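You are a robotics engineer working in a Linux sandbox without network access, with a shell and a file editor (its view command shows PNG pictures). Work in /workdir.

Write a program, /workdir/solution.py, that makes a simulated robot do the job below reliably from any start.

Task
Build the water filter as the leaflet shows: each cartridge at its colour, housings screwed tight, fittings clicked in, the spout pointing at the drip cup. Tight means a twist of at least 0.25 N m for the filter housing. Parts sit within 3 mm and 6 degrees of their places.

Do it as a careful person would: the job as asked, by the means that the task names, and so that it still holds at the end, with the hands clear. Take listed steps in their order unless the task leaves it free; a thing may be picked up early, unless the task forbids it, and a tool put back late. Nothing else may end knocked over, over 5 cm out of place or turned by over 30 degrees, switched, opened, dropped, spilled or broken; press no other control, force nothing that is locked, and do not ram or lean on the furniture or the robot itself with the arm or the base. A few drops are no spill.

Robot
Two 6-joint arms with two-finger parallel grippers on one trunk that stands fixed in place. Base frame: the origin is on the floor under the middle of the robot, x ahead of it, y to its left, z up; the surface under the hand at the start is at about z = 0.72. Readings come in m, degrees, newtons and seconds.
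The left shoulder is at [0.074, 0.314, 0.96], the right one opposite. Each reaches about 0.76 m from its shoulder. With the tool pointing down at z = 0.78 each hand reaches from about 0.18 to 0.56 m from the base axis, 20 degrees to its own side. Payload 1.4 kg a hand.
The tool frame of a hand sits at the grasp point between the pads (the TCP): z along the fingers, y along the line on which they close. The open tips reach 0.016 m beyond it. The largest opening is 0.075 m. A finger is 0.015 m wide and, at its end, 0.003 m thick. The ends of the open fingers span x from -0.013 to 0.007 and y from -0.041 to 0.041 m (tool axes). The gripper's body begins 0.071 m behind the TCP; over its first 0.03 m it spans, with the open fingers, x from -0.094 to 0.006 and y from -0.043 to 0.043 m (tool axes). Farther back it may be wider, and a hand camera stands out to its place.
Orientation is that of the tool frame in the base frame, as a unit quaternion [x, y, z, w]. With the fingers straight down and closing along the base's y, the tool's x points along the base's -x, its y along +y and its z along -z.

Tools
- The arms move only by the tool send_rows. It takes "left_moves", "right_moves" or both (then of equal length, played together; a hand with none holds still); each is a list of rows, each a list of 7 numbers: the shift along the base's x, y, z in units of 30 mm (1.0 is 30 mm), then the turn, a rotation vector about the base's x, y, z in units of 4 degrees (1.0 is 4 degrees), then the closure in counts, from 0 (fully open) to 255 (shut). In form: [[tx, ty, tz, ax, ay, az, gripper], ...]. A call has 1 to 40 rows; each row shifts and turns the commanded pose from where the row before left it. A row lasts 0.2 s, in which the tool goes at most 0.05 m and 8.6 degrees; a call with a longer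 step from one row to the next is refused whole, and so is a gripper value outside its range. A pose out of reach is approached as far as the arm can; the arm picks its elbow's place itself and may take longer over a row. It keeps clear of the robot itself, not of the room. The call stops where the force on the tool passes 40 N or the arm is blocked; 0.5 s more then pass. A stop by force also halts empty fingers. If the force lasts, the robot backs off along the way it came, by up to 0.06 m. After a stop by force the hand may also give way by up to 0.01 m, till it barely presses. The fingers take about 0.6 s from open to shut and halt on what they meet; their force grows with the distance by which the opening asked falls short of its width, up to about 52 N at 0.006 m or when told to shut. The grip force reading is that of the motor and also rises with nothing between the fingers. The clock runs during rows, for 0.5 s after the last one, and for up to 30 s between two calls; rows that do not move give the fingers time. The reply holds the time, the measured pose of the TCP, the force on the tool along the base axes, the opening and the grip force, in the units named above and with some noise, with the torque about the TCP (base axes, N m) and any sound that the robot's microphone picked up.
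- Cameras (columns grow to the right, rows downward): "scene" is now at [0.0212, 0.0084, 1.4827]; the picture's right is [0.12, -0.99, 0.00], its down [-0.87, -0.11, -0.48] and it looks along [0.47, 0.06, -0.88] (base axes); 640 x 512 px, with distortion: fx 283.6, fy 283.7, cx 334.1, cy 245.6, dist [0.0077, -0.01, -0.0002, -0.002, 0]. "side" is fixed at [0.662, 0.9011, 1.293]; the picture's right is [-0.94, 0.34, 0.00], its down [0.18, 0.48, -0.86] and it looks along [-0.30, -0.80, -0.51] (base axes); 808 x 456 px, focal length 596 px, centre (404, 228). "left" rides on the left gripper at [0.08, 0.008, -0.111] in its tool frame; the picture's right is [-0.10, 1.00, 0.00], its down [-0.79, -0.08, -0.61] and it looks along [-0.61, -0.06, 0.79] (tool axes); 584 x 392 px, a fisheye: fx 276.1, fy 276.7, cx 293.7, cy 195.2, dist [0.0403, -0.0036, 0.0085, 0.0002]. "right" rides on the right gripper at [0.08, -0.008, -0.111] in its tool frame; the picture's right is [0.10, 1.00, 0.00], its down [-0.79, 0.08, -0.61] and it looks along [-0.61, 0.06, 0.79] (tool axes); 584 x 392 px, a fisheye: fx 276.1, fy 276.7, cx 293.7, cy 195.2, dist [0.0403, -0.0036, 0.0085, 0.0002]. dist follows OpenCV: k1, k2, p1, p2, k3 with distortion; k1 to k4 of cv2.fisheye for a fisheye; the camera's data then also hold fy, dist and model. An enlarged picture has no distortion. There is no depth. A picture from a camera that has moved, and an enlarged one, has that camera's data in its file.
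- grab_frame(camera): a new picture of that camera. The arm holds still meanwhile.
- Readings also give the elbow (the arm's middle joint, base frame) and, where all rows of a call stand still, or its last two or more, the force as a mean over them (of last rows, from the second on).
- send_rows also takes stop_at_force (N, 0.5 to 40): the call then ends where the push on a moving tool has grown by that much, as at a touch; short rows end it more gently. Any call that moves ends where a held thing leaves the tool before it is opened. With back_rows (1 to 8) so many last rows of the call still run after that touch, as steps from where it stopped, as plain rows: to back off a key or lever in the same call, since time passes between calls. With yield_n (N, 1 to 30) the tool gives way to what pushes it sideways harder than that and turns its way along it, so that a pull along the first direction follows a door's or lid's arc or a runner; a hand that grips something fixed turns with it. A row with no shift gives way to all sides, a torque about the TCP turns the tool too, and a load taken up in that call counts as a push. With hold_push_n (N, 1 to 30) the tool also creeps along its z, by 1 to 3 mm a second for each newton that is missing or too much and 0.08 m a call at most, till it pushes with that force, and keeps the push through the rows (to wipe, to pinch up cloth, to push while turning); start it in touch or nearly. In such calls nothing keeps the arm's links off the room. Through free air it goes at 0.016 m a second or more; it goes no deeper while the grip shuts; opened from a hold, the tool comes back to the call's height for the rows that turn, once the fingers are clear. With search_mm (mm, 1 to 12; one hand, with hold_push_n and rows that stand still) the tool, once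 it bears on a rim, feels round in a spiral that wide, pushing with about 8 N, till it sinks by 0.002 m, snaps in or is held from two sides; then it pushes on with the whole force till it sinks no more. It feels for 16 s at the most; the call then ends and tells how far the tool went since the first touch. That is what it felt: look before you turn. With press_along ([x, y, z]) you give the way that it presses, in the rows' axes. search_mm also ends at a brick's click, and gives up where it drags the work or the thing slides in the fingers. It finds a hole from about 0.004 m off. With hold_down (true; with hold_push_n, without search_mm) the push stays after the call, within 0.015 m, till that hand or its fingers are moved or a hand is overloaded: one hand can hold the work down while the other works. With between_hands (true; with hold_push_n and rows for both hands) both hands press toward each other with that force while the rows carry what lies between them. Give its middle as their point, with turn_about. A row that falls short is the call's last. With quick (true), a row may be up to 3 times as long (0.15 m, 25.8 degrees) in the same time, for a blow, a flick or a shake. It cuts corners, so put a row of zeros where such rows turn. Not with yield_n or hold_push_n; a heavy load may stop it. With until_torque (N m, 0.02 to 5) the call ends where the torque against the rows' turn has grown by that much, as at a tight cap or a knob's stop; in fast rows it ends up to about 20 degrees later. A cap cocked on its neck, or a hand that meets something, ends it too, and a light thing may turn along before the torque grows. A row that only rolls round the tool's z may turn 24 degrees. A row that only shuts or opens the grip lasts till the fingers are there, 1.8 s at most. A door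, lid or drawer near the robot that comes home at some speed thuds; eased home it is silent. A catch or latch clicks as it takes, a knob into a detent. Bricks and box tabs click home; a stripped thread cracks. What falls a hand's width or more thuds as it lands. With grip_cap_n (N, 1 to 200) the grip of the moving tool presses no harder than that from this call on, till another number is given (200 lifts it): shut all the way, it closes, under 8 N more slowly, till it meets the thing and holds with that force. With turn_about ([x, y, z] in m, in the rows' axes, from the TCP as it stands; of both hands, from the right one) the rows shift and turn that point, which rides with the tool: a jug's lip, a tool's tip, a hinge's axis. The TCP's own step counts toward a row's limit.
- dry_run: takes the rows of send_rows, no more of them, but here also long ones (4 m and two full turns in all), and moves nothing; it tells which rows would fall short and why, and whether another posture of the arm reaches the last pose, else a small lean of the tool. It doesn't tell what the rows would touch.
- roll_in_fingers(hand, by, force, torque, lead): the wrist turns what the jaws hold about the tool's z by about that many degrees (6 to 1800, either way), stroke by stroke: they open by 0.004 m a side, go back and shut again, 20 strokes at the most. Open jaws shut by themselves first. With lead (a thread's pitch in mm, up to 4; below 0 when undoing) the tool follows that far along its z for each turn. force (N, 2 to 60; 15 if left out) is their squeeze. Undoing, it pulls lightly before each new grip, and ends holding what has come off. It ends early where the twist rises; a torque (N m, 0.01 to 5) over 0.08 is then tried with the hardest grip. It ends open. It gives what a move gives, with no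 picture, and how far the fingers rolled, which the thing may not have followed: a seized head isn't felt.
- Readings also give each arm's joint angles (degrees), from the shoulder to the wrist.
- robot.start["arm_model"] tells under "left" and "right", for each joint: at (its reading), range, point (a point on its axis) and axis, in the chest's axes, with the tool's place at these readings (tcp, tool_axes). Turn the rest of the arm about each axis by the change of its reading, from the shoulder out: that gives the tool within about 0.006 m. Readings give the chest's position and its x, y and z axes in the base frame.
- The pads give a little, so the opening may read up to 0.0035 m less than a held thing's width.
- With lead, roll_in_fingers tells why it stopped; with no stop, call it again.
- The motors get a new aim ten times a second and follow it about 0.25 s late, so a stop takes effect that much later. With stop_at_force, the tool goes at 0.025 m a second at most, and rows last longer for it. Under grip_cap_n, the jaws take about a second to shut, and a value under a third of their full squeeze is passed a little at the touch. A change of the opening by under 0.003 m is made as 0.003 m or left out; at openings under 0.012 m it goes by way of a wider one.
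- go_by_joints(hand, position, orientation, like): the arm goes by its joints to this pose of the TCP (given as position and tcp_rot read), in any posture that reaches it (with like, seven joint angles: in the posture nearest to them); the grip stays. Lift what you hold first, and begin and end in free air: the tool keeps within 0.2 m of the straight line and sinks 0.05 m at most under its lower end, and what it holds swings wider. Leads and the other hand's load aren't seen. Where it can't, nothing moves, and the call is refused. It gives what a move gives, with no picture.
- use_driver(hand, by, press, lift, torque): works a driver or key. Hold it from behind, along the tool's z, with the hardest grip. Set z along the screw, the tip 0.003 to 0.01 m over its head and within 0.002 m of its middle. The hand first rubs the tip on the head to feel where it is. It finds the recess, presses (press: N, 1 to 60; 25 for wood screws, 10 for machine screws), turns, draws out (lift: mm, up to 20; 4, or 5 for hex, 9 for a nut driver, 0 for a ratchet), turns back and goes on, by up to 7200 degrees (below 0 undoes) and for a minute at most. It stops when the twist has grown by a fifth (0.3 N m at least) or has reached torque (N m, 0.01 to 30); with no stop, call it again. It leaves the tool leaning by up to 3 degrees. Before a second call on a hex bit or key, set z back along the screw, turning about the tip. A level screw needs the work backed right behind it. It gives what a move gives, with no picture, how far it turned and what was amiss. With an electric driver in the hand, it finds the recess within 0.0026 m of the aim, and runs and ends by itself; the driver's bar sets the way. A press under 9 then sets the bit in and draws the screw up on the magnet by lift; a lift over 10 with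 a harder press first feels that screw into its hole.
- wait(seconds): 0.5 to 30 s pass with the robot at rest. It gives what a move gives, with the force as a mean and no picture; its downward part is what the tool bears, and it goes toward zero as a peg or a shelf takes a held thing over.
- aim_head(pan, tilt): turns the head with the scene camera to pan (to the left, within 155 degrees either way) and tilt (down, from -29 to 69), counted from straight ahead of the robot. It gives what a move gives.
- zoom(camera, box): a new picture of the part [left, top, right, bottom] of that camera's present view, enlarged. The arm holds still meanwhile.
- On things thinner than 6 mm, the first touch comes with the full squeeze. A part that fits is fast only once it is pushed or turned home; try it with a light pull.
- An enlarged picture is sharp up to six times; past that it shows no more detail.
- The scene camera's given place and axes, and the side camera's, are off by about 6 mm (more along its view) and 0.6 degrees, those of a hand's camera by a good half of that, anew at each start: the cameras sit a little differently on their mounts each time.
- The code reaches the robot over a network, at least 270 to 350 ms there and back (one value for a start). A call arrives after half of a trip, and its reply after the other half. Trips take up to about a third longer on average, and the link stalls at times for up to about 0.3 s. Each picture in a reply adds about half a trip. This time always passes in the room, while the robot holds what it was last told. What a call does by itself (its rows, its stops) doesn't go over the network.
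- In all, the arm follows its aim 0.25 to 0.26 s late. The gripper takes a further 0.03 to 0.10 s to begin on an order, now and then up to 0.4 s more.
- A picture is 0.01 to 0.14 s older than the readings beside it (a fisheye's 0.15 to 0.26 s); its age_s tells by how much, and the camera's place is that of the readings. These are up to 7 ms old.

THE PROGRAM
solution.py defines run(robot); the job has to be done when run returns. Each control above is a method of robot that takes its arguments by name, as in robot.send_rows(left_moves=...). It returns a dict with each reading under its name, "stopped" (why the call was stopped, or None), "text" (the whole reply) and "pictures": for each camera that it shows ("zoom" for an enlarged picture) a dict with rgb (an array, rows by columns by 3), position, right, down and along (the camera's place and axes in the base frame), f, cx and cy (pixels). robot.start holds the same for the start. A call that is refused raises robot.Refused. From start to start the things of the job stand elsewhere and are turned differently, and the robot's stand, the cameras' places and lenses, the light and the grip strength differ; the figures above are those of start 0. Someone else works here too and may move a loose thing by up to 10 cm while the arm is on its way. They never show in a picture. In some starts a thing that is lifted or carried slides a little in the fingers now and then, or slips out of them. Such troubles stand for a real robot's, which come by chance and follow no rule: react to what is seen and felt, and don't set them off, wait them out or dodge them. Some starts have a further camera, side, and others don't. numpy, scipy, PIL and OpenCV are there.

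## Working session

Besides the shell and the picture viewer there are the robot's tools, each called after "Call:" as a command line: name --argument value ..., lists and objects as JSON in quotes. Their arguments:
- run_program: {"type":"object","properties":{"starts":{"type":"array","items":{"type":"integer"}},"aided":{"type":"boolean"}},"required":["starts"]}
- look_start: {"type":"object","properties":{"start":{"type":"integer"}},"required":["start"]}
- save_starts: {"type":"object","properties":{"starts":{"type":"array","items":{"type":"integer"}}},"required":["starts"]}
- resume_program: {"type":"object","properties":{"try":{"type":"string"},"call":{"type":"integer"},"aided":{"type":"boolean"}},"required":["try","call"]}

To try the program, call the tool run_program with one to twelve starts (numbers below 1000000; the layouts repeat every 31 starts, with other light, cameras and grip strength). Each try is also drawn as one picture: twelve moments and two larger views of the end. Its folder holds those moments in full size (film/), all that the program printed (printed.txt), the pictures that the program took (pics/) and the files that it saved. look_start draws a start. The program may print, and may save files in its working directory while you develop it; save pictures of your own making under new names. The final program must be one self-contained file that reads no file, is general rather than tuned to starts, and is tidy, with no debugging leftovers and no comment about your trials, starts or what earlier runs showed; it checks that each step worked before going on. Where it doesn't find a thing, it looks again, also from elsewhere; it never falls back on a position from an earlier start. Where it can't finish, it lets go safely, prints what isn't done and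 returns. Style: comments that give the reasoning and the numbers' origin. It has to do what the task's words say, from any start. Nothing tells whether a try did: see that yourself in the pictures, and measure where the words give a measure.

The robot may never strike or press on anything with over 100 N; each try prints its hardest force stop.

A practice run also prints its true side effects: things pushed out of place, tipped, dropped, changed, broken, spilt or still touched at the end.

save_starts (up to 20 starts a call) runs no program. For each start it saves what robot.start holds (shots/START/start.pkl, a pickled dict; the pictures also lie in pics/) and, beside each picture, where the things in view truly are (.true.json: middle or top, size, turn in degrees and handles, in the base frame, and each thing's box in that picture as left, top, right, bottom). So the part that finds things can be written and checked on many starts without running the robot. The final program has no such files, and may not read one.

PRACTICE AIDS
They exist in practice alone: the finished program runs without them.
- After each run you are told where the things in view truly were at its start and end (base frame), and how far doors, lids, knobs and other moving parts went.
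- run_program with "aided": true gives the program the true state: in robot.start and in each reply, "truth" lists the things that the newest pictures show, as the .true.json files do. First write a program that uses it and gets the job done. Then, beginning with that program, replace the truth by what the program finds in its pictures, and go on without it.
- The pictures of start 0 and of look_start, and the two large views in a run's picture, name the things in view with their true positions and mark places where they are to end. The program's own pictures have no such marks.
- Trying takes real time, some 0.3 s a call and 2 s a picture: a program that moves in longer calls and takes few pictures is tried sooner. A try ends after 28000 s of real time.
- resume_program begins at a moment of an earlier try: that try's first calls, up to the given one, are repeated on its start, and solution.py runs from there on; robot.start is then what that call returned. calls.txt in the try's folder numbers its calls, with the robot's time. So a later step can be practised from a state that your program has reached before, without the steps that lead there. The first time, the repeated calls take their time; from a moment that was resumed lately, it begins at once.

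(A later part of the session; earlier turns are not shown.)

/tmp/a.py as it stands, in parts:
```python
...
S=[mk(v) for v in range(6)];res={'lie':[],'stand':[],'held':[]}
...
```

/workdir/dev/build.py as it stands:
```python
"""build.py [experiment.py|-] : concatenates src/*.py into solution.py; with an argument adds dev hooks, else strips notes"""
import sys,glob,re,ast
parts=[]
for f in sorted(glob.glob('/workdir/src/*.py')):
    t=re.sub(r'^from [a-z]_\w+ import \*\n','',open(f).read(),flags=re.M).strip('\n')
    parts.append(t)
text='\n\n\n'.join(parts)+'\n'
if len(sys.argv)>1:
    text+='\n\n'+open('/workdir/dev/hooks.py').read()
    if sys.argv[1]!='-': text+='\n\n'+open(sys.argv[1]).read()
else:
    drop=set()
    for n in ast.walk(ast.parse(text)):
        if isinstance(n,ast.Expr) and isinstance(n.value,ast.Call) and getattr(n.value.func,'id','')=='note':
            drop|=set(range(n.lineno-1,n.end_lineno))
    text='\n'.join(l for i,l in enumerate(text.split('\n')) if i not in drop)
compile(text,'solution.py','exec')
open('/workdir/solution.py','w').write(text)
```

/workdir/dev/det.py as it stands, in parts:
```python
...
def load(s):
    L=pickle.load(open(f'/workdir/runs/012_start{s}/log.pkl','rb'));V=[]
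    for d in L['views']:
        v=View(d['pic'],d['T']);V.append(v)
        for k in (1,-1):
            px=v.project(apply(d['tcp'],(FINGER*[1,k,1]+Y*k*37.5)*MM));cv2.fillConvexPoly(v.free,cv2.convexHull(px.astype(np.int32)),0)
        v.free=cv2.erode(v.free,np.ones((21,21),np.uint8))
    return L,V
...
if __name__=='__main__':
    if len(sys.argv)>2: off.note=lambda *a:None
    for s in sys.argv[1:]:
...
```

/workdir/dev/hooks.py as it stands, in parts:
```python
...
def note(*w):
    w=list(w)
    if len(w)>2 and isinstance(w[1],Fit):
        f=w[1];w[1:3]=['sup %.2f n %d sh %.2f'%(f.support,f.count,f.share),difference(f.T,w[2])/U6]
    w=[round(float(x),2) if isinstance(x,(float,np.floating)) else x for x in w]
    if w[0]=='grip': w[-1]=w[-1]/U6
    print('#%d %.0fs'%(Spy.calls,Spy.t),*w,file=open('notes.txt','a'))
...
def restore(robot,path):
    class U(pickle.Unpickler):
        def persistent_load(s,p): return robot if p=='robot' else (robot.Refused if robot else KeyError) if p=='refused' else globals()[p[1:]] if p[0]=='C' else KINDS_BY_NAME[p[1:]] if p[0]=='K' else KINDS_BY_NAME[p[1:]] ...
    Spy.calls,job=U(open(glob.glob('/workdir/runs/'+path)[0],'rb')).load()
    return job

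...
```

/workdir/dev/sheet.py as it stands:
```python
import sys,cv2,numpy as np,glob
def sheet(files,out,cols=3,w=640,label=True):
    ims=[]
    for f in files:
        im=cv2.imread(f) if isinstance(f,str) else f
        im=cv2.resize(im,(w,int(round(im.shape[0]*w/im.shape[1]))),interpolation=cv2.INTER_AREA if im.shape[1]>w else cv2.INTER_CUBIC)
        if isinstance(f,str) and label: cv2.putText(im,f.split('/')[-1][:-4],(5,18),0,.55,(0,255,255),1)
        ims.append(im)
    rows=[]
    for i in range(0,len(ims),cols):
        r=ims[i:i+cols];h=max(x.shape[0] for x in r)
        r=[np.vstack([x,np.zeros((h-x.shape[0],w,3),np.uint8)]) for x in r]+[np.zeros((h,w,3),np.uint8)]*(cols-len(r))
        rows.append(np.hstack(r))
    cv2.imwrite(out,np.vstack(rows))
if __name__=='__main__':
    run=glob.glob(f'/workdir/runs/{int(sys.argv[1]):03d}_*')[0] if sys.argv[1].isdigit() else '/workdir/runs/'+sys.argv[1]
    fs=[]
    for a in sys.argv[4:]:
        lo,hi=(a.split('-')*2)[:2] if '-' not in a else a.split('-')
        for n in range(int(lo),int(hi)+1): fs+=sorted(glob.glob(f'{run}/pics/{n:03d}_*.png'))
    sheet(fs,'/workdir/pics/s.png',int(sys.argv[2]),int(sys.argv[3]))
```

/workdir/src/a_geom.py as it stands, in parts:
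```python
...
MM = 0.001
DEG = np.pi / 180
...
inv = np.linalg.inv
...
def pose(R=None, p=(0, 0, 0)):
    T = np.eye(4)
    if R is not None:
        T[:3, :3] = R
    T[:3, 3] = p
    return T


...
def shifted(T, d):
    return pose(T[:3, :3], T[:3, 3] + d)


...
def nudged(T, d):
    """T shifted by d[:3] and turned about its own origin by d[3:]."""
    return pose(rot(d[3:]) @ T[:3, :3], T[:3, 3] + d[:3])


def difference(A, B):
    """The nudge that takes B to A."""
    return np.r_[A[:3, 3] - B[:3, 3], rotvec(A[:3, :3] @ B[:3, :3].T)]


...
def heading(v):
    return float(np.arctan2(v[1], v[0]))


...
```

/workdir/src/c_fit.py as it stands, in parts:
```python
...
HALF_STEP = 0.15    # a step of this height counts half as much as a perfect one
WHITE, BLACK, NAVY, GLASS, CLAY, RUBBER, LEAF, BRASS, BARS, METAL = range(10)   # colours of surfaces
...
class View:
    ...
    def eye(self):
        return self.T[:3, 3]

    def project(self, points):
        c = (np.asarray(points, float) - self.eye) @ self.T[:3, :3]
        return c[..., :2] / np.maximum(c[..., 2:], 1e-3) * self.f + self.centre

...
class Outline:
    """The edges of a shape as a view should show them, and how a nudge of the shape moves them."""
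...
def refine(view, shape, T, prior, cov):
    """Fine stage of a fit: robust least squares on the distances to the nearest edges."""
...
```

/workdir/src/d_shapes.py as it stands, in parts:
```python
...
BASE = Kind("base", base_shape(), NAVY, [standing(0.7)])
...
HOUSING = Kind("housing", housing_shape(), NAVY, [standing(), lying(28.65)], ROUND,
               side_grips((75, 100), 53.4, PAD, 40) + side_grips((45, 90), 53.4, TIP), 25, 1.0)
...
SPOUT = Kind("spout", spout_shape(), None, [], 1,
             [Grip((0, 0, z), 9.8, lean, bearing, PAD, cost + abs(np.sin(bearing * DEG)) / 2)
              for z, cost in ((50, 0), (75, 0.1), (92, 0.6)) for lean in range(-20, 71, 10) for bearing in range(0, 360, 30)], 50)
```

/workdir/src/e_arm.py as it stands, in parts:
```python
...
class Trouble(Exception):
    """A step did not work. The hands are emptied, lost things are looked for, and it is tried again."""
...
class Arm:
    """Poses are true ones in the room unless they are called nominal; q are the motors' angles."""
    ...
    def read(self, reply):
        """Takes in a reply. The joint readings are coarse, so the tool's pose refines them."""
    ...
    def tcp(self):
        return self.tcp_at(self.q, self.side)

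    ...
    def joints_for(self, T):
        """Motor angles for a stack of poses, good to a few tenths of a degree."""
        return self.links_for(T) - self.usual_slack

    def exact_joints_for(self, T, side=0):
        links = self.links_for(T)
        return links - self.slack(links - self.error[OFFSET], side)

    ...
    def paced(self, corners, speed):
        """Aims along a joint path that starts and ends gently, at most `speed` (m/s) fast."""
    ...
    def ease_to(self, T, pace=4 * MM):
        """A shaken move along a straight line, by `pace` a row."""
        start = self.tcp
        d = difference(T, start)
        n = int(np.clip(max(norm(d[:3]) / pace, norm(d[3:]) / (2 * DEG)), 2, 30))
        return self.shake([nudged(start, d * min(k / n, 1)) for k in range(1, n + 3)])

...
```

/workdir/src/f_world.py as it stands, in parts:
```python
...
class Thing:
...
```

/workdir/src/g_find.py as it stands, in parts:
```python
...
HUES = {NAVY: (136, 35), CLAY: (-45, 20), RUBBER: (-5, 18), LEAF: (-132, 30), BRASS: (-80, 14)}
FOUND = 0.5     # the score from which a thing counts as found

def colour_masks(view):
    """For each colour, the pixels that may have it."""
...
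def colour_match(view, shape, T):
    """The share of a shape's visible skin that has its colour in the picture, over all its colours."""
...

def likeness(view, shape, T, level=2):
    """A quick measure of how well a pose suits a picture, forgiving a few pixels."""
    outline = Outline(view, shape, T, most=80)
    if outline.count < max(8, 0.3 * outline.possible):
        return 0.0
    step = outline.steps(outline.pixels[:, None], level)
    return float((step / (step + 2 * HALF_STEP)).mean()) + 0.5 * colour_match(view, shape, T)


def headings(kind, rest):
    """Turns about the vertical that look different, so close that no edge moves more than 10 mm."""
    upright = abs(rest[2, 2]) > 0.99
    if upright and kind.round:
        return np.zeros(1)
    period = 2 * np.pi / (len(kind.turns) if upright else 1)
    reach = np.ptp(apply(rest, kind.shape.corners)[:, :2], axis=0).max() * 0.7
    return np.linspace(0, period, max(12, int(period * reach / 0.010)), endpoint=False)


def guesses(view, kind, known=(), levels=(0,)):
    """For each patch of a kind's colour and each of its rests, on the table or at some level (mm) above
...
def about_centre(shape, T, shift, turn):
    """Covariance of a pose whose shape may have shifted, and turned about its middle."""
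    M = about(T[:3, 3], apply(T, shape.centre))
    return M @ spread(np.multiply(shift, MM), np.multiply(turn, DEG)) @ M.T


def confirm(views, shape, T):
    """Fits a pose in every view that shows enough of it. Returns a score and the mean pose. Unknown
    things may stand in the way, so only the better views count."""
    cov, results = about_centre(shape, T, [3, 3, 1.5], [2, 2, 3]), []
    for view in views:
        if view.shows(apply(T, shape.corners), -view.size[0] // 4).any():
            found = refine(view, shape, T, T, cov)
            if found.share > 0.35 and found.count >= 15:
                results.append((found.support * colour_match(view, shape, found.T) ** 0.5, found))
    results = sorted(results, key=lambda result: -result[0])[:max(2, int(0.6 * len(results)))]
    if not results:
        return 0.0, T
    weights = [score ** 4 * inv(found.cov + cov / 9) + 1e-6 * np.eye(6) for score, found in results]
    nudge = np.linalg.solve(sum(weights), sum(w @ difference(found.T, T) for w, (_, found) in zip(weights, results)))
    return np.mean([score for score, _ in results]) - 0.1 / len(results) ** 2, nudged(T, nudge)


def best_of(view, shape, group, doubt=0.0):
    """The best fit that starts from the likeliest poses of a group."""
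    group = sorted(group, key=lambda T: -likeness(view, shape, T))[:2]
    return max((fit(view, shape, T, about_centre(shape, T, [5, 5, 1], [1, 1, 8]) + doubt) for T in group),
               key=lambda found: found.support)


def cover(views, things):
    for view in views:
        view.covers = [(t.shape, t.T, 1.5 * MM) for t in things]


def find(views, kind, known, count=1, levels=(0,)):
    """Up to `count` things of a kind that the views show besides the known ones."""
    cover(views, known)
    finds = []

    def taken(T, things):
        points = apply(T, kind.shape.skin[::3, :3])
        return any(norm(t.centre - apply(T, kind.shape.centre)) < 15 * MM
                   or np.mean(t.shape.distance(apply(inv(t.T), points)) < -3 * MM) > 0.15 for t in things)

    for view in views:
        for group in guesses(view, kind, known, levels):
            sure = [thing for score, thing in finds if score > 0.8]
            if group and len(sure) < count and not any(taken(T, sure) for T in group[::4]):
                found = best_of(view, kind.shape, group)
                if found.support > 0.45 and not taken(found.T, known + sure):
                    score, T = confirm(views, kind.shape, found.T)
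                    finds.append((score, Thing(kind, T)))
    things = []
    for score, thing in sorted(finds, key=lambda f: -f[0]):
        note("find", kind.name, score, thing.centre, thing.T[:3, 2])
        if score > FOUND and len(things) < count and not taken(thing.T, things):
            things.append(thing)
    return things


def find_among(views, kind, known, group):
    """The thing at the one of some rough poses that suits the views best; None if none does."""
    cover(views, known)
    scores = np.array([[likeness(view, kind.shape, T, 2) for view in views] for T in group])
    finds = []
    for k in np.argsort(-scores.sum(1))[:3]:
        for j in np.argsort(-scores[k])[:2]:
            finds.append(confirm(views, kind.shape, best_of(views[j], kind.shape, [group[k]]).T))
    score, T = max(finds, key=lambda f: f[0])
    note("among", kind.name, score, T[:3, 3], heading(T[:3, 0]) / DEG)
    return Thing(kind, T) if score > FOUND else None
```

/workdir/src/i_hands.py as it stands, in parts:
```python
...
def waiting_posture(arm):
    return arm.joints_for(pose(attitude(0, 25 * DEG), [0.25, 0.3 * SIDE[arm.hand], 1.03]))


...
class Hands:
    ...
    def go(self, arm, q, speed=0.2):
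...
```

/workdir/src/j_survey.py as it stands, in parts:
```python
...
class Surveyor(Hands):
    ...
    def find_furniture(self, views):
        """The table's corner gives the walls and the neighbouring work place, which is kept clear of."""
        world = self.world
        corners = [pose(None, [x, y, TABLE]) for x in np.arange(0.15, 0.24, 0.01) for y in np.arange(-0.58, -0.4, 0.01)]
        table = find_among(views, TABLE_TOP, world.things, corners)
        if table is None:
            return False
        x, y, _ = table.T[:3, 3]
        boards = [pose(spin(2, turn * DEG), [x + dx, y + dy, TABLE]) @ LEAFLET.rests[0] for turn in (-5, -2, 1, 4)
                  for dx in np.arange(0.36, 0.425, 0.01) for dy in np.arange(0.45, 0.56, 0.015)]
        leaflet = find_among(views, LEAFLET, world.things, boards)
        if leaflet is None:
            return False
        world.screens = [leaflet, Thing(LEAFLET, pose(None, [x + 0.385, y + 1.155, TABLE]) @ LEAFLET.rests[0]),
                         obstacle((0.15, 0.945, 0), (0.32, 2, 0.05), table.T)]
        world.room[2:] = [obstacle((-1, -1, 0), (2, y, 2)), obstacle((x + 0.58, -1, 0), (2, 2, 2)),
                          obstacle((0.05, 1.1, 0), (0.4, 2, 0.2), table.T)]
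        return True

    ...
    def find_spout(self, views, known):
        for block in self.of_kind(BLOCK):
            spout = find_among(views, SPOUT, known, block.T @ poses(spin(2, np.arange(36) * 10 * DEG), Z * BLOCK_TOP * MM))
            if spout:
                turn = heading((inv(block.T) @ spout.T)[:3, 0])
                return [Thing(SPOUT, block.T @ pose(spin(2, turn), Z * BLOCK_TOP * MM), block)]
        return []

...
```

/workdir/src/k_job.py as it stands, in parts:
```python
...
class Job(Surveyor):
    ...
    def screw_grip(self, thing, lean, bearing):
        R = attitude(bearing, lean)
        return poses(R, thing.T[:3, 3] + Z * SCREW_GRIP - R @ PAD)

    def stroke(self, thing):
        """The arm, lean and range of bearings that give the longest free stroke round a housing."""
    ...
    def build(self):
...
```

View /tmp/det0.jpg

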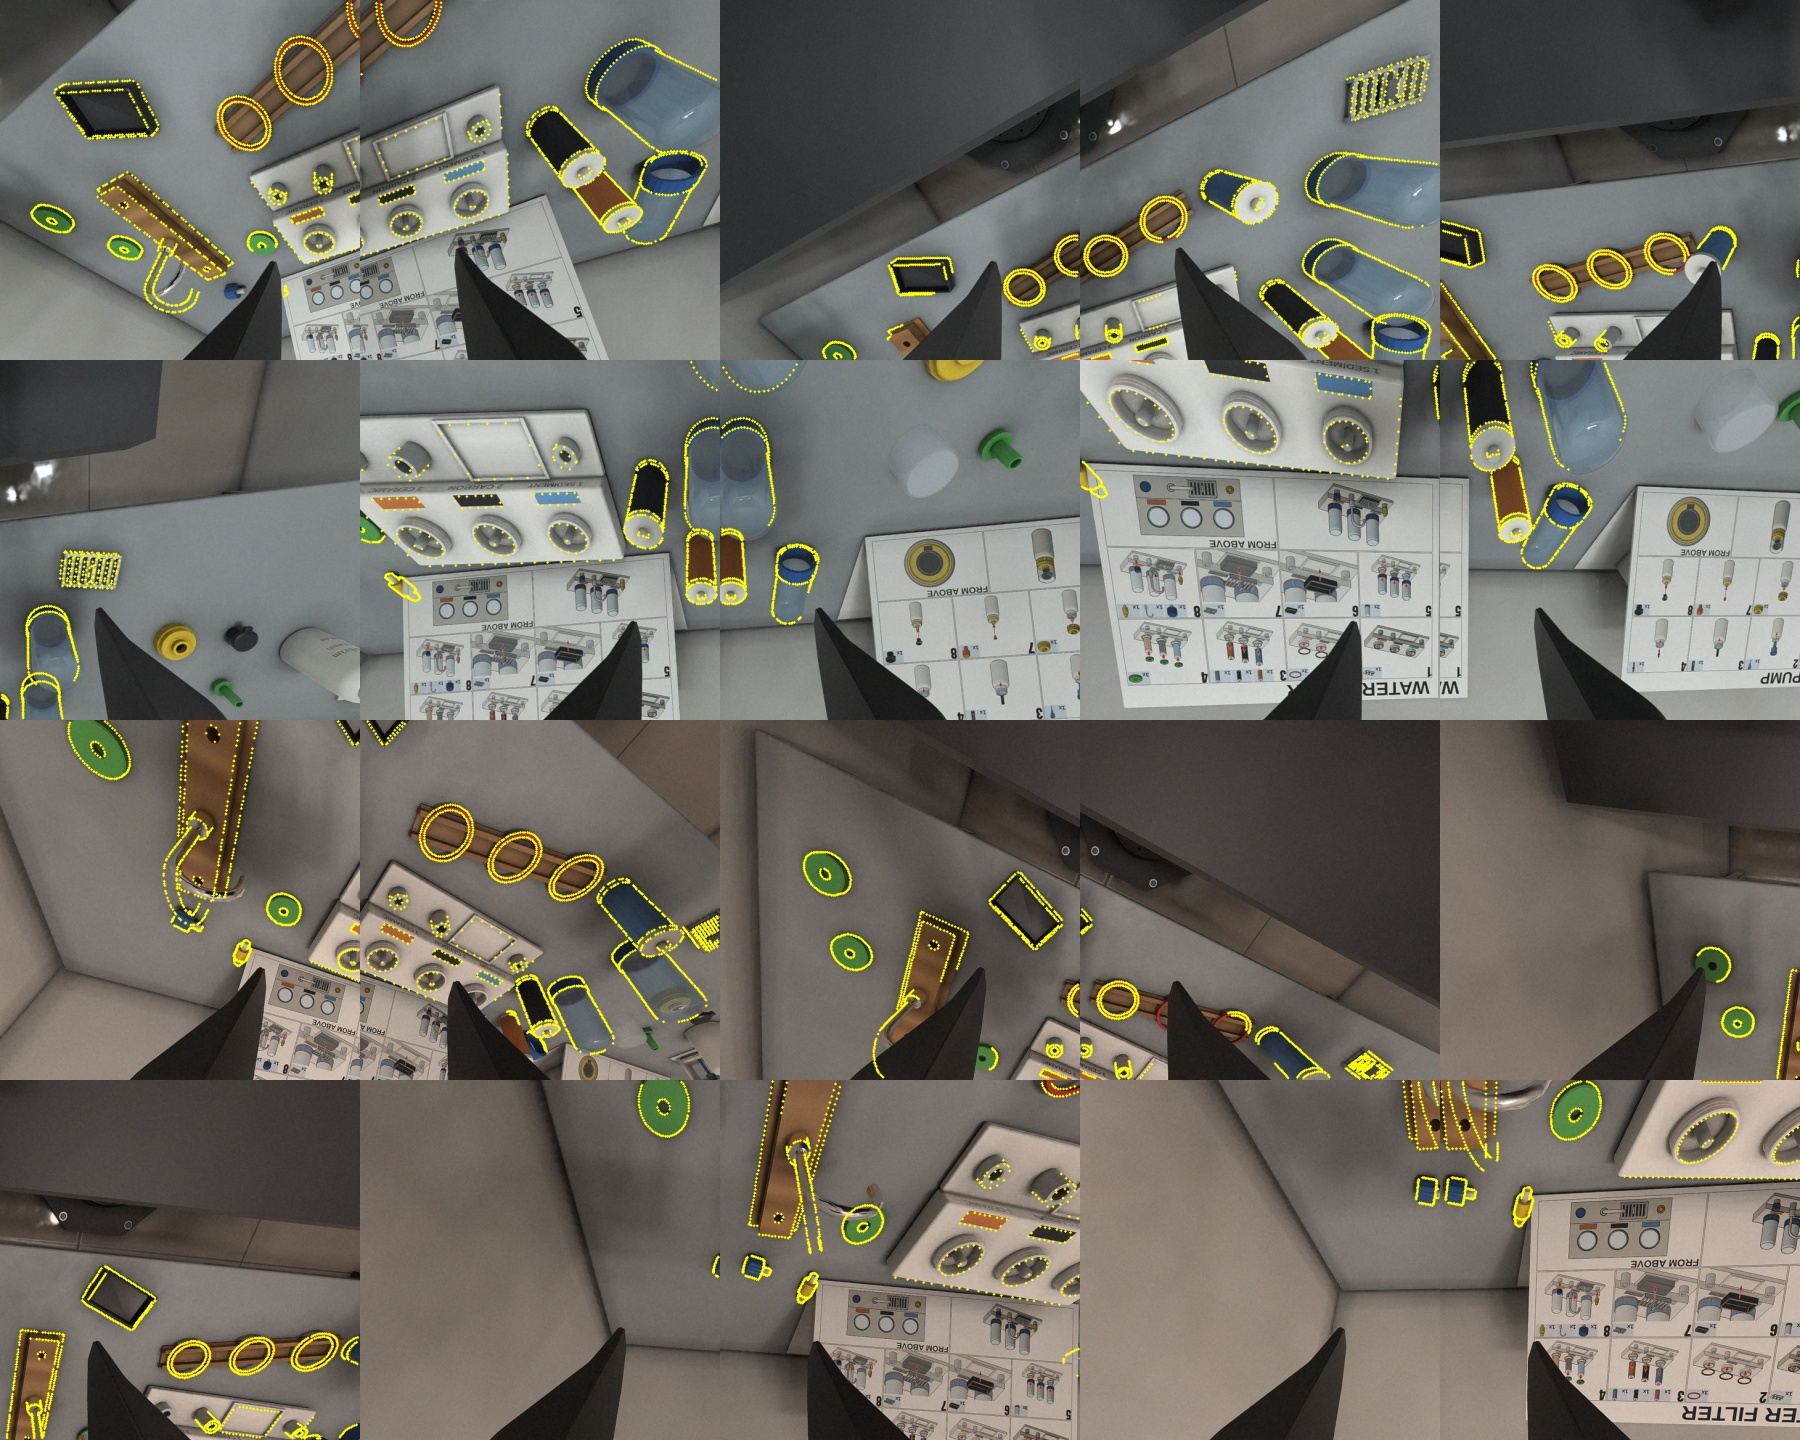

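```bash
cd /workdir; python3 - <<'E'
t=open('src/g_find.py').read()
a=t.index('def likeness');b=t.index('def headings')
t=t[:a]+'''def likeness(views, shape, T):
    """A quick measure of how well a pose suits the edges in some pictures, forgiving a few pixels."""
    outlines = [outline for outline in (Outline(view, shape, T, most=80) for view in views) if outline.count >= 8]
    steps = np.concatenate([outline.steps(outline.pixels[:, None], 2)[:, 0] for outline in outlines] + [np.zeros(5)])
    return float((steps / (steps + 2 * HALF_STEP)).mean())


'''+t[b:]
a=t.index('def confirm');b=t.index('def best_of')
t=t[:a]+'''def confirm(views, shape, T, least=0.35, keep=0.6):
    """Fits a pose in every view that shows at least that share of it. Returns a score and the mean
    pose. Unknown things may stand in the way, so only the better views are kept."""
    cov, results = about_centre(shape, T, [3, 3, 1.5], [2, 2, 3]), []
    for view in views:
        found = refine(view, shape, T, T, cov)
        if found.share > least and found.count >= 15:
            results.append((found.support * colour_match(view, shape, found.T) ** 0.5, found))
    results = sorted(results, key=lambda result: -result[0])[:max(2, int(keep * len(results)))]
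    if not results:
        return 0.0, T
    weights = [score ** 4 * inv(found.cov + cov / 9) + 1e-6 * np.eye(6) for score, found in results]
    nudge = np.linalg.solve(sum(weights), sum(w @ difference(found.T, T) for w, (_, found) in zip(weights, results)))
    return np.mean([score for score, _ in results]) - 0.1 / len(results) ** 2, nudged(T, nudge)


'''+t[b:]
t=t.replace("key=lambda T: -likeness(view, shape, T))[:2]","key=lambda T: -likeness([view], shape, T) - 0.5 * colour_match(view, shape, T))[:2]")
a=t.index('def find_among')
t=t[:a]+'''def find_among(views, kind, known, group, least=0.35):
    """The thing near the one of some rough poses that suits all views best; None if none does."""
    cover(views, known)
    finds = []
    for T in sorted(group, key=lambda T: -likeness(views, kind.shape, T))[:8]:
        finds.append(confirm(views, kind.shape, confirm(views, kind.shape, T, least)[1], least, 1))
    score, T = max(finds, key=lambda f: f[0])
    note("among", kind.name, score, T[:3, 3], heading(T[:3, 0]) / DEG, [(round(float(s), 2), round(heading(T[:3, 0]) / DEG)) for s, T in finds])
    return Thing(kind, T) if score > FOUND else None
'''
t=t.replace("score > 0.8]","score > 0.7]")
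open('src/g_find.py','w').write(t)
t=open('src/j_survey.py').read()
t=t.replace("world.things, corners)","world.things, corners, 0.05)").replace("world.things, boards)","world.things, boards, 0.1)")
t=t.replace("np.arange(36) * 10 * DEG","np.arange(72) * 5 * DEG")
open('src/j_survey.py','w').write(t)
t=open('dev/det.py').read()
t=t.replace("off.note=lambda *a:None","off.note=lambda *a:a[0]=='among' and print(*a)")
open('dev/det.py','w').write(t)
E
python3 dev/build.py - ; export OMP_NUM_THREADS=1; (python3 dev/det.py 0 1 2 3 9 11 > /tmp/a.txt 2>&1 & python3 dev/det.py 12 13 15 16 19 23 > /tmp/b.txt 2>&1; wait); cat /tmp/a.txt /tmp/b.txt | sed -E 's/([0-9]\.[0-9]{2})[0-9]+/\1/g' | cut -c1-170
```

```text
among spout 0.90 [ 0.42 -0.23  0.74] 90.13 [(0.91, 90), (0.72, 83), (0.83, 95), (0.73, 107), (0.76, 103), (0.71, 88), (0.68, 80), (0.73, 117)]
among table 0.81 [ 0.22 -0.44  0.72] 0.39 [(0.82, 0), (0.77, 0), (0.71, 0), (0.81, 0), (0.66, 0), (0.54, 1), (0.8, 0), (0.5, 0)]
among leaflet 0.97 [0.59 0.06 0.72] 0.41 [(0.84, 2), (0.97, 0), (0.74, 1), (0.88, 0), (0.97, 0), (0.82, -1), (0.97, 0), (0.54, 1)]
among rack 0.72 [0.33 0.07 0.72] 99.40 [(0.7, 99), (0.45, 100), (0.7, 99), (0.72, 99), (0.49, 100), (0.4, 99), (0.45, 100), (0.71, 99)]
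0 [0, 1, 1, 3, 2, 2, 3, 2, 2, 5, 2, 3, 4, 3, 4, 3] 39 rack 1
among spout 0.62 [ 0.41 -0.22  0.74] 77.62 [(0.52, 78), (0.61, 75), (0.59, 88), (0.62, 78), (0.46, -43), (0.43, -137), (0.57, 70), (0.57, 91)]
among table 0.74 [ 0.16 -0.44  0.72] -0.32 [(0.75, 0), (0.61, 0), (0.63, 0), (0.58, 0), (0.61, 0), (0.64, 0), (0.59, 0), (0.58, 0)]
among leaflet 0.95 [0.55 0.07 0.72] -0.36 [(0.96, 0), (0.78, 0), (0.95, 0), (0.7, -2), (0.93, -1), (0.81, 0), (0.63, -1), (0.55, -4)]
among rack 0.52 [0.21 0.11 0.72] 87.94 [(0.53, 88), (0.53, 88), (0.4, 88), (0.31, 88), (0.21, 92), (0.16, 81), (0.33, 88), (0.18, 95)]
1 [0, 2, 3, 4, 3, 2, 4, 3, 4, 5, 3, 1, 7, 2, 2, 4] 40 rack 1
among spout 0.91 [ 0.42 -0.29  0.74] 89.90 [(0.8, 84), (0.91, 89), (0.92, 90), (0.82, 93), (0.76, 77), (0.78, 99), (0.63, 160), (0.71, 153)]
among table 0.79 [ 0.21 -0.49  0.72] -0.16 [(0.76, 0), (0.67, 0), (0.63, 0), (0.8, 0), (0.61, 0), (0.48, 1), (0.34, 0), (0.8, 0)]
among leaflet 0.98 [ 0.58 -0.03  0.72] -2.85 [(0.99, -3), (0.99, -3), (0.88, -4), (0.93, -3), (0.77, -3), (0.75, -2), (0.68, -3), (0.73, -2)]
INCOMPLETE ['housing'] 3
2 [0, 1, 1, 5, 1, 2, 3, 2, 3, 3, 2, 2, 141, 3, 3, 6] 32 rack 0
among spout 0.94 [ 0.41 -0.27  0.74] 111.73 [(0.94, 112), (0.92, 111), (0.8, 100), (0.77, 114), (0.76, 99), (0.78, 121), (0.6, 58), (0.69, 96)]
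among table 0.75 [ 0.16 -0.44  0.72] -0.35 [(0.76, 0), (0.65, 0), (0.63, 0), (0.59, 0), (0.6, 0), (0.61, 0), (0.61, 0), (0.59, 0)]
among leaflet 0.96 [0.54 0.05 0.72] -2.05 [(0.95, -2), (0.96, -2), (0.83, -2), (0.65, -1), (0.61, -4), (0.51, -2), (0.62, -2), (0.56, -2)]
INCOMPLETE ['housing'] 3
3 [0, 2, 3, 6, 3, 1, 4, 3, 1, 5, 4, 2, 159, 4, 2, 6] 30 rack 0
among spout 0.92 [ 0.43 -0.33  0.74] 81.92 [(0.93, 82), (0.77, 73), (0.92, 82), (0.78, 90), (0.77, 92), (0.81, 69), (0.78, 65), (0.72, 144)]
among table 0.78 [ 0.21 -0.54  0.72] 0.17 [(0.77, 0), (0.78, 0), (0.69, 0), (0.67, 0), (0.67, 0), (0.62, 0), (0.64, 0), (0.61, 0)]
among leaflet 0.98 [ 0.58 -0.07  0.72] 4.82 [(0.99, 5), (0.66, 5), (0.56, 4), (0.73, 5), (0.68, 5), (0.84, 4), (0.79, 3), (0.81, 3)]
among rack 0.66 [ 0.29 -0.04  0.72] 93.15 [(0.67, 93), (0.43, 93), (0.66, 93), (0.67, 93), (0.44, 93), (0.67, 93), (0.39, 93), (0.66, 93)]
9 [0, 3, 4, 2, 1, 3, 3, 2, 3, 5, 4, 3, 4, 3, 4, 4] 38 rack 1
among spout 0.80 [ 0.39 -0.33  0.74] 98.19 [(0.8, 98), (0.67, 93), (0.7, 102), (0.63, 107), (0.59, 134), (0.54, 129), (0.56, 137), (0.53, 122)]
among table 0.80 [ 0.21 -0.49  0.72] -0.10 [(0.78, 0), (0.66, 0), (0.8, 0), (0.62, 0), (0.45, 0), (0.61, 0), (0.38, 0), (0.69, 0)]
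among leaflet 0.98 [ 0.58 -0.01  0.72] -2.40 [(0.98, -2), (0.98, -3), (0.99, -2), (0.6, -2), (0.98, -3), (0.85, -3), (0.85, -3), (0.68, -3)]
among rack 0.69 [0.31 0.05 0.72] 80.68 [(0.69, 81), (0.48, 80), (0.68, 81), (0.38, 81), (0.69, 81), (0.7, 81), (0.48, 80), (0.25, 81)]
11 [0, 2, 1, 4, 2, 2, 3, 2, 3, 3, 4, 2, 1, 2, 3, 4] 43 rack 1
among spout 0.85 [ 0.36 -0.31  0.74] 88.62 [(0.85, 89), (0.73, 97), (0.65, 83), (0.79, 98), (0.81, 89), (0.58, 76), (0.65, 144), (0.75, 102)]
among table 0.79 [ 0.21 -0.49  0.72] 0.17 [(0.8, 0), (0.78, 0), (0.67, 0), (0.63, 0), (0.59, 1), (0.64, 0), (0.62, 0), (0.63, 0)]
among leaflet 0.97 [0.6  0.02 0.72] 0.19 [(0.97, 0), (0.97, 1), (0.98, 0), (0.98, 0), (0.82, 1), (0.76, 0), (0.95, 0), (0.97, 0)]
among rack 0.63 [0.28 0.   0.72] 87.00 [(0.61, 87), (0.43, 87), (0.39, 87), (0.61, 87), (0.63, 87), (0.23, 89), (0.41, 87), (0.26, 87)]
12 [0, 1, 2, 2, 2, 1, 4, 1, 1, 2, 2, 2, 1, 5, 2, 4] 41 rack 1
among spout 0.90 [ 0.37 -0.36  0.74] 93.38 [(0.78, 101), (0.91, 93), (0.66, 90), (0.71, 104), (0.54, 130), (0.66, 108), (0.61, 113), (0.6, 83)]
among table 0.72 [ 0.16 -0.54  0.72] -0.09 [(0.73, 0), (0.72, 0), (0.67, 0), (0.64, 0), (0.62, 0), (0.59, 0), (0.58, 0), (0.69, 0)]
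among leaflet 0.98 [ 0.54 -0.05  0.72] -0.09 [(0.98, 0), (0.98, 0), (0.7, 1), (0.68, 1), (0.84, 0), (0.68, 1), (0.91, 0), (0.74, 1)]
INCOMPLETE ['housing'] 3
13 [0, 2, 2, 4, 2, 2, 4, 3, 3, 3, 3, 2, 130, 2, 5, 4] 30 rack 0
among spout 0.95 [ 0.42 -0.24  0.74] 89.07 [(0.95, 89), (0.75, 85), (0.85, 93), (0.84, 89), (0.74, 107), (0.85, 99), (0.67, 78), (0.74, 112)]
among table 0.74 [ 0.21 -0.44  0.72] -0.40 [(0.75, 0), (0.69, -1), (0.64, 0), (0.61, 0), (0.52, 0), (0.6, 0), (0.61, 0), (0.62, 0)]
among leaflet 0.97 [0.6  0.04 0.72] 0.01 [(0.79, -1), (0.97, -1), (0.97, 1), (0.98, 0), (0.98, 0), (0.94, 1), (0.58, -5), (0.65, 0)]
among rack 0.68 [0.3  0.07 0.72] 90.06 [(0.67, 90), (0.4, 90), (0.68, 90), (0.33, 90), (0.68, 90), (0.24, 94), (0.41, 90), (0.67, 90)]
15 [0, 1, 2, 5, 2, 2, 5, 2, 3, 3, 2, 3, 2, 1, 8, 4] 39 rack 1
among spout 0.90 [ 0.43 -0.24  0.74] 90.31 [(0.81, 82), (0.91, 90), (0.87, 89), (0.68, 78), (0.78, 78), (0.83, 95), (0.68, 63), (0.83, 99)]
among table 0.78 [ 0.22 -0.44  0.72] 0.26 [(0.74, 0), (0.7, 0), (0.59, 0), (0.52, 1), (0.78, 0), (0.62, 0), (0.43, 0), (0.72, 0)]
among leaflet 0.99 [0.6  0.06 0.72] -1.35 [(0.99, -1), (0.96, -3), (0.99, -1), (0.99, -1), (0.98, -1), (0.79, -2), (0.67, -2), (0.82, -3)]
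among rack 0.65 [0.28 0.07 0.72] 82.72 [(0.66, 83), (0.37, 83), (0.65, 83), (0.66, 83), (0.36, 83), (0.25, 83), (0.27, 83), (0.37, 83)]
16 [0, 1, 1, 3, 1, 1, 4, 2, 4, 3, 1, 2, 3, 2, 2, 6] 39 rack 1
among spout 0.88 [ 0.4  -0.27  0.74] 93.82 [(0.8, 87), (0.71, 86), (0.88, 94), (0.79, 101), (0.82, 99), (0.76, 78), (0.69, 77), (0.66, 161)]
among table 0.71 [ 0.16 -0.44  0.72] 0.01 [(0.72, 0), (0.43, 0), (0.63, 0), (0.65, 0), (0.57, 0), (0.5, 0), (0.56, 0), (0.66, 0)]
among leaflet 0.94 [0.54 0.06 0.72] 0.00 [(0.94, 0), (0.93, 0), (0.72, 1), (0.68, 2), (0.81, 0), (0.92, 0), (0.81, -2), (0.63, 0)]
among rack 0.62 [0.29 0.02 0.72] 95.62 [(0.63, 96), (0.63, 96), (0.38, 95), (0.36, 96), (0.63, 96), (0.63, 96), (0.24, 96), (0.36, 96)]
19 [0, 2, 1, 4, 2, 0, 3, 3, 2, 3, 1, 2, 3, 2, 3, 5] 40 rack 1
among spout 0.85 [ 0.36 -0.31  0.74] 79.99 [(0.73, 86), (0.86, 80), (0.74, 87), (0.64, 71), (0.72, 80), (0.6, 68), (0.74, 95), (0.65, 137)]
among table 0.74 [ 0.16 -0.49  0.72] -0.39 [(0.74, 0), (0.64, -1), (0.6, 0), (0.7, 0), (0.58, 0), (0.73, 0), (0.44, 0), (0.66, 0)]
among leaflet 0.98 [0.54 0.02 0.72] -1.27 [(0.98, -1), (0.98, -1), (0.97, -1), (0.98, -1), (0.63, -1), (0.98, -1), (0.46, -2), (0.5, -1)]
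among rack 0.65 [0.27 0.01 0.72] 79.29 [(0.65, 79), (0.38, 79), (0.41, 79), (0.65, 79), (0.65, 79), (0.18, 84), (0.4, 79), (0.25, 79)]
23 [0, 1, 1, 3, 2, 2, 4, 2, 2, 3, 3, 3, 3, 2, 5, 5] 38 rack 1
```

```bash
cd /workdir; cat > /tmp/t1.py <<'E'
import sys;sys.path[:0]=['/workdir/dev']
from det import *
import off
ims=[]
for s in (2,3,13):
    L,V=load(s);job=restore(None,f'../../tmp/det{s}.pkl')
    known=[t for t in job.world.things]
    tr=L['truth'][12];print(s,tr['name'],np.round(tr['centre'],3))
    find(V,HOUSING,known,1)
    k=0
    for v in V:
        u=v.project(np.array(tr['centre']))
        if np.all(u>40) and np.all(u<544) and k<5:
            c=cv2.getRectSubPix(v.rgb[...,::-1].copy(),(240,240),tuple(u.tolist()));m=cv2.getRectSubPix(colour_masks(v)[NAVY].astype(np.uint8)*255,(240,240),tuple(u.tolist()))
            ims.append(np.vstack([c,np.dstack([m]*3)[::2]]));k+=1
    while len(ims)%5: ims.append(ims[0]*0)
cv2.imwrite('/workdir/pics/s.png',np.vstack([np.hstack(ims[i:i+5]) for i in range(0,15,5)]))
E
python3 /tmp/t1.py
```

```text
2 filter housing [0.3  0.38 0.75]
find housing 0.9014735242809194 [0.3  0.38 0.75] [-0.69  0.72 -0.  ]
3 filter housing [0.28 0.45 0.75]
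find housing 1.1408179042101234 [0.28 0.45 0.75] [-0.99  0.16 -0.01]
find housing 0.41024314070332435 [0.28 0.46 0.75] [-0.99  0.17 -0.01]
find housing 0.23743427660820374 [0.32 0.46 0.78] [0.05 0.01 1.  ]
13 filter housing [0.27 0.31 0.75]
find housing 0.875001881438875 [0.27 0.31 0.75] [-0.96  0.29 -0.02]
```

```bash
cd /workdir; python3 - <<'E'
t=open('src/g_find.py').read()
a=t.index('    for view in views:\n        for group in guesses');b=t.index('def find_among')
t=t[:a]+'''    def better_than(least):
        things = []
        for score, thing in sorted(finds, key=lambda f: -f[0]):
            if score > least and not taken(thing.T, things):
                things.append(thing)
        return things[:count]

    for view in views:
        for group in filter(None, guesses(view, kind, known, levels)):
            sure = better_than(0.72)
            if len(sure) < count and not any(taken(T, sure) for T in group[::4]):
                found = best_of(view, kind.shape, group)
                if found.support > 0.45 and not taken(found.T, known + sure):
                    score, T = confirm(views, kind.shape, found.T)
                    finds.append((score, Thing(kind, T)))
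                    note("find", kind.name, score, finds[-1][1].centre, T[:3, 2])
    return better_than(FOUND)


'''+t[b:]
open('src/g_find.py','w').write(t)
E
python3 dev/build.py -; sed -i 's/a\[0\]==.among. and print/a[0]=="find" and a[2]>.42 and a[1]=="housing" and print/' dev/det.py; (python3 dev/det.py 2 3  > /tmp/a.txt 2>&1 & python3 dev/det.py 13 1 > /tmp/b.txt 2>&1; wait); cat /tmp/a.txt /tmp/b.txt | sed -E 's/([0-9]\.[0-9]{2})[0-9]+/\1/g' | cut -c1-170
```

```text
find housing 1.01 [0.57 0.32 0.75] [-0.9  -0.44  0.01]
find housing 1.05 [0.43 0.35 0.75] [-0.19 -0.98 -0.03]
INCOMPLETE ['housing'] 3
2 [0, 1, 1, 5, 1, 2, 3, 2, 3, 3, 2, 2, 141, 3, 3, 6] 32 rack 0
find housing 0.99 [0.56 0.36 0.75] [-0.33 -0.94 -0.01]
find housing 1.08 [0.42 0.38 0.74] [ 0.15 -0.99 -0.02]
INCOMPLETE ['housing'] 3
3 [0, 2, 3, 6, 3, 1, 4, 3, 1, 5, 4, 2, 159, 4, 2, 6] 31 rack 0
find housing 0.84 [0.53 0.34 0.75] [-0.87  0.48 -0.05]
find housing 0.72 [0.4  0.34 0.75] [ 0.83  0.55 -0.  ]
INCOMPLETE ['housing'] 3
13 [0, 2, 2, 4, 2, 2, 4, 3, 3, 3, 3, 2, 130, 2, 5, 4] 31 rack 0
find housing 0.84 [0.5  0.26 0.78] [-0.02 -0.02  1.  ]
find housing 0.51 [0.45 0.41 0.79] [0.07 0.04 1.  ]
find housing 0.46 [0.45 0.4  0.79] [0.11 0.03 0.99]
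find housing 0.75 [0.48 0.42 0.75] [ 0.79  0.62 -0.01]
find housing 0.85 [0.28 0.46 0.75] [-0.7   0.72 -0.  ]
1 [0, 2, 3, 4, 3, 2, 4, 3, 4, 5, 3, 1, 7, 2, 2, 4] 40 rack 1
```

```bash
cd /workdir; python3 - <<'E'
t=open('src/g_find.py').read()
a=t.index('    for view in views:\n        for group in filter');b=t.index('    return better_than(FOUND)')
t=t[:a]+'''    for view in views:
        for group in filter(None, guesses(view, kind, known + better_than(0.72), levels)):
            sure = better_than(0.72)
            if len(sure) < count:
                found = best_of(view, kind.shape, group)
                if found.support > 0.45 and not taken(found.T, known + sure):
                    score, T = confirm(views, kind.shape, found.T)
                    finds.append((score, Thing(kind, T)))
                    note("find", kind.name, score, finds[-1][1].centre, T[:3, 2])
'''+t[b:]
open('src/g_find.py','w').write(t)
E
python3 dev/build.py -; sed -i 's/a\[2\]>.42 and a\[1\]=="housing"/.4<a[2]<.65/' dev/det.py;(python3 dev/det.py 0 1 2 3 9 11 > /tmp/a.txt 2>&1 & python3 dev/det.py 12 13 15 16 19 23 > /tmp/b.txt 2>&1; wait); cat /tmp/a.txt /tmp/b.txt | sed -E 's/([0-9]\.[0-9]{2})[0-9]+/\1/g' | cut -c1-170
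```

```text
0 [0, 1, 1, 3, 2, 2, 3, 2, 2, 5, 2, 3, 4, 3, 4, 3] 39 rack 1
find housing 0.51 [0.45 0.41 0.79] [0.07 0.04 1.  ]
find housing 0.46 [0.45 0.4  0.79] [0.11 0.03 0.99]
find inlet nipple 0.48 [0.34 0.53 0.73] [-0.39  0.92  0.02]
1 [0, 2, 3, 4, 3, 2, 4, 3, 4, 5, 3, 1, 7, 2, 2, 4] 38 rack 1
find inlet nipple 0.43 [ 0.53 -0.4   0.73] [-0.04 -1.   -0.04]
2 [0, 1, 1, 5, 1, 2, 3, 2, 3, 3, 2, 2, 2, 3, 3, 6] 38 rack 1
find housing 0.41 [0.28 0.46 0.75] [-0.99  0.17 -0.01]
find knob 0.64 [ 0.53 -0.24  0.73] [-0.5  -0.86 -0.03]
3 [0, 2, 3, 6, 3, 1, 4, 3, 1, 5, 4, 2, 2, 4, 2, 6] 37 rack 1
9 [0, 3, 4, 2, 1, 3, 3, 2, 3, 5, 4, 3, 4, 3, 4, 4] 38 rack 1
11 [0, 2, 1, 4, 2, 2, 3, 2, 3, 3, 4, 2, 1, 2, 3, 4] 41 rack 1
find housing 0.64 [0.53 0.31 0.75] [ 0.71 -0.71 -0.  ]
12 [0, 1, 2, 2, 2, 1, 4, 1, 1, 2, 2, 2, 1, 5, 2, 4] 39 rack 1
13 [0, 2, 2, 4, 2, 2, 4, 3, 3, 3, 3, 2, 2, 2, 5, 4] 36 rack 1
find sediment cartridge 0.42 [0.68 0.4  0.74] [0.85 0.52 0.  ]
15 [0, 1, 2, 5, 2, 2, 5, 2, 3, 3, 2, 3, 2, 1, 8, 4] 38 rack 1
find knob 0.45 [ 0.58 -0.21  0.73] [0.53 0.85 0.03]
find inlet nipple 0.56 [0.39 0.53 0.73] [-0.73  0.68  0.01]
16 [0, 1, 1, 3, 1, 1, 4, 2, 4, 3, 1, 2, 3, 2, 2, 6] 38 rack 1
find carbon cartridge 0.51 [ 0.22 -0.17  0.74] [-0.8  -0.6  -0.03]
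find housing 0.43 [0.53 0.46 0.74] [-0.65  0.76  0.03]
find housing 0.48 [0.29 0.28 0.79] [ 0.1  -0.02  0.99]
19 [0, 2, 1, 4, 2, 0, 3, 3, 2, 3, 3, 2, 3, 2, 3, 5] 38 rack 1
23 [0, 1, 1, 3, 2, 2, 4, 2, 2, 3, 3, 3, 3, 2, 4, 5] 39 rack 1
```

```bash
cd /workdir; sed -i 's/^FOUND = 0.5 /FOUND = 0.55/' src/g_find.py; cat > dev/plan.py <<'E'
"plan.py [-v] S... : runs the job's planning and routing with a perfect robot on a detected world"
import sys;sys.path[:0]=['/workdir/dev']
from off import *
import off,time
class Fake:
    Refused=KeyError
    def __init__(s,n): s.start=pickle.load(open(f'/workdir/shots/{n}/start.pkl','rb'))
def send(self,aims,**k):
    if not np.all(np.isfinite(aims)): raise Trouble('the pose is out of reach')
    self.aim=self.q=np.array(aims[-1]);Count.rows+=len(aims);Count.calls+=1
    if self.held: self.held.T=self.tcp@self.in_hand
class Count: rows=calls=0
def follow(self,corners,speed=.18,**k): Count.rows+=len(self.paced(corners,speed));return send(self,corners)
def shake(self,path,**k): self.side=np.zeros(6);Count.rows+=6;return send(self,[self.exact_joints_for(T) for T in path])
def grip(self,w,**k): self.opening=w if w else self.width
Arm.send=send;Arm.follow=follow;Arm.shake=shake;Arm.grip=grip;Arm.exert=lambda *a:None;Arm.relax=lambda *a:None
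Arm.land=lambda s,T:s.ease_to(T)
Hands.frame=lambda *a:None;Hands.see_held=Hands.see_loose=Hands.see_holder=lambda *a:None
Job.take_aim=lambda s,arm,seat,under:s.base.T@seat.T
Job.click=lambda *a:True
def sits(s,arm,seat,thing,proud): thing.T=s.base.T@seat.T@pose(None,Z*.008*(not seat.fast));return True
Job.sits=sits
def screw(self,seat):
    arm,lean,start,end=self.stroke(seat.thing);self.go(arm,arm.joints_for(shifted(self.screw_grip(seat.thing,lean,start),Z*45*MM)));seat.fast=True;sits(self,arm,seat,seat.thing,0)
Job.screw=screw;Job.persist=off._persist
off.checkpoint=lambda *a:None
def world(s):
    job=Job(Fake(s));d=restore(None,f'../../tmp/det{s}.pkl');job.world=job.planner.world=d.world;job.base=d.base
    for a in job.arms.values(): a.q=a.aim=waiting_posture(a)
    for t in job.world.things:
        if t.kind not in (SPOUT,BASE): t.T=off.rested(t.kind,t.T) if hasattr(off,'rested') else t.T
    job.wake=job.learn_arms=job.take_stock=lambda:None
    return job
if __name__=='__main__':
    v='-v' in sys.argv
    for s in [a for a in sys.argv[1:] if a!='-v']:
        out=[]
        def nt(*a):
            if a[0]=='PLAN': out.append('%s:%.1f%s%d%s'%(a[1].split()[-1][:4],a[2],a[3][0],a[4],'' if a[6] else '>'))
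            if a[0]=='STROKE': out.append('S%.1f%s%d/%d'%(a[1],a[2][0],a[3][0],a[3][1]-a[3][2]))
            if a[0]=='TROUBLE': out.append('!'+str(a[2])[:22]+'!')
            if v and a[0] in('PLAN','STROKE','TROUBLE','stops'): print('%.0f'%(time.time()-t0),*a)
        off.note=nt;job=world(int(s));t0=time.time();Count.rows=Count.calls=0
        try: job.build()
        except Trouble as e: out.append('STOPPED')
        print(s,'cpu %.0f rows %d'%(time.time()-t0,Count.rows),*out,flush=True)
E
python3 dev/build.py -; timeout 500 python3 dev/plan.py -v 0
```

```text
0 PLAN seal ring 1.230789600803469 left 13 1 True [0.52 0.16 0.76]
1 PLAN seal ring 1.3474598231469794 right 13 2 True [ 0.51 -0.01  0.76]
2 PLAN seal ring 1.6824028481049496 left 12 1 True [0.51 0.08 0.76]
2 PLAN ceramic cartridge 1.0936609036834617 left 30 30 True [ 0.51 -0.01  0.76]
3 PLAN carbon cartridge 1.072842134192458 left 30 4 True [0.51 0.08 0.76]
3 PLAN sediment cartridge 1.10070004127649 right 30 9 True [0.52 0.16 0.76]
3 PLAN spacer disc 2.2368357821124345 right 7 33 True [0.52 0.16 0.86]
5 PLAN spacer disc 1.3814128032508695 right 6 30 True [0.51 0.08 0.86]
6 PLAN spacer disc 1.3221863935863083 right 5 10 True [ 0.51 -0.01  0.86]
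7 PLAN housing 0.8578020990102764 left 30 6 True [ 0.51 -0.01  0.76]
8 STROKE 1.3555243945815905 right [ 40.    92.91 -27.09]
8 PLAN housing 0.864027872323303 left 30 32 True [0.51 0.08 0.76]
9 STROKE 1.292345877802686 left [ 30.    38.78 -91.22]
10 stops housing 84 4.248440830666181 38 85
10 PLAN housing 0.5807717656575166 left 71 1 False [0.33 0.26 0.75]
11 PLAN housing 0.6678315323801942 left 32 1 True [0.52 0.16 0.76]
11 STROKE 1.1951244084998496 left [ 30.    53.58 -86.42]
12 PLAN drip cup 0.7802529044278896 left 24 1 True [0.44 0.12 0.73]
13 PLAN drip grid 2.5229197751192802 left 10 0 True [0.44 0.12 0.74]
15 stops inlet nipple 132 6.777151346901521 3 133
15 PLAN inlet nipple 2.092812824161174 right 35 35 False [ 0.26 -0.15  0.73]
16 PLAN inlet nipple 1.6843353630536042 right 12 35 True [0.44 0.19 0.75]
18 stops knob 180 4.469092974314954 169 181
18 PLAN knob 0.5896791890778668 right 15 0 False [ 0.26 -0.1   0.73]
20 PLAN knob 0.8794046226835446 right 12 0 True [ 0.43 -0.03  0.75]
21 PLAN spout 1.1437673569772917 right 312 0 True [0.43 0.04 0.76]
0 cpu 22 rows 3060 ring:1.2l13 ring:1.3r13 ring:1.7l12 cart:1.1l30 cart:1.1l30 cart:1.1r30 disc:2.2r7 disc:1.4r6 disc:1.3r5 hous:0.9l30 S1.4r40/119 hous:0.9l30 S1.3l29/130 hous:0.6l71> hous:0.7l32 S1.2l29/140 cup:0.8l24 grid:2.5l10 nipp:2.1r35> nipp:1.7r12 knob:0.6r15> knob:0.9r12 spou:1.1r312
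```

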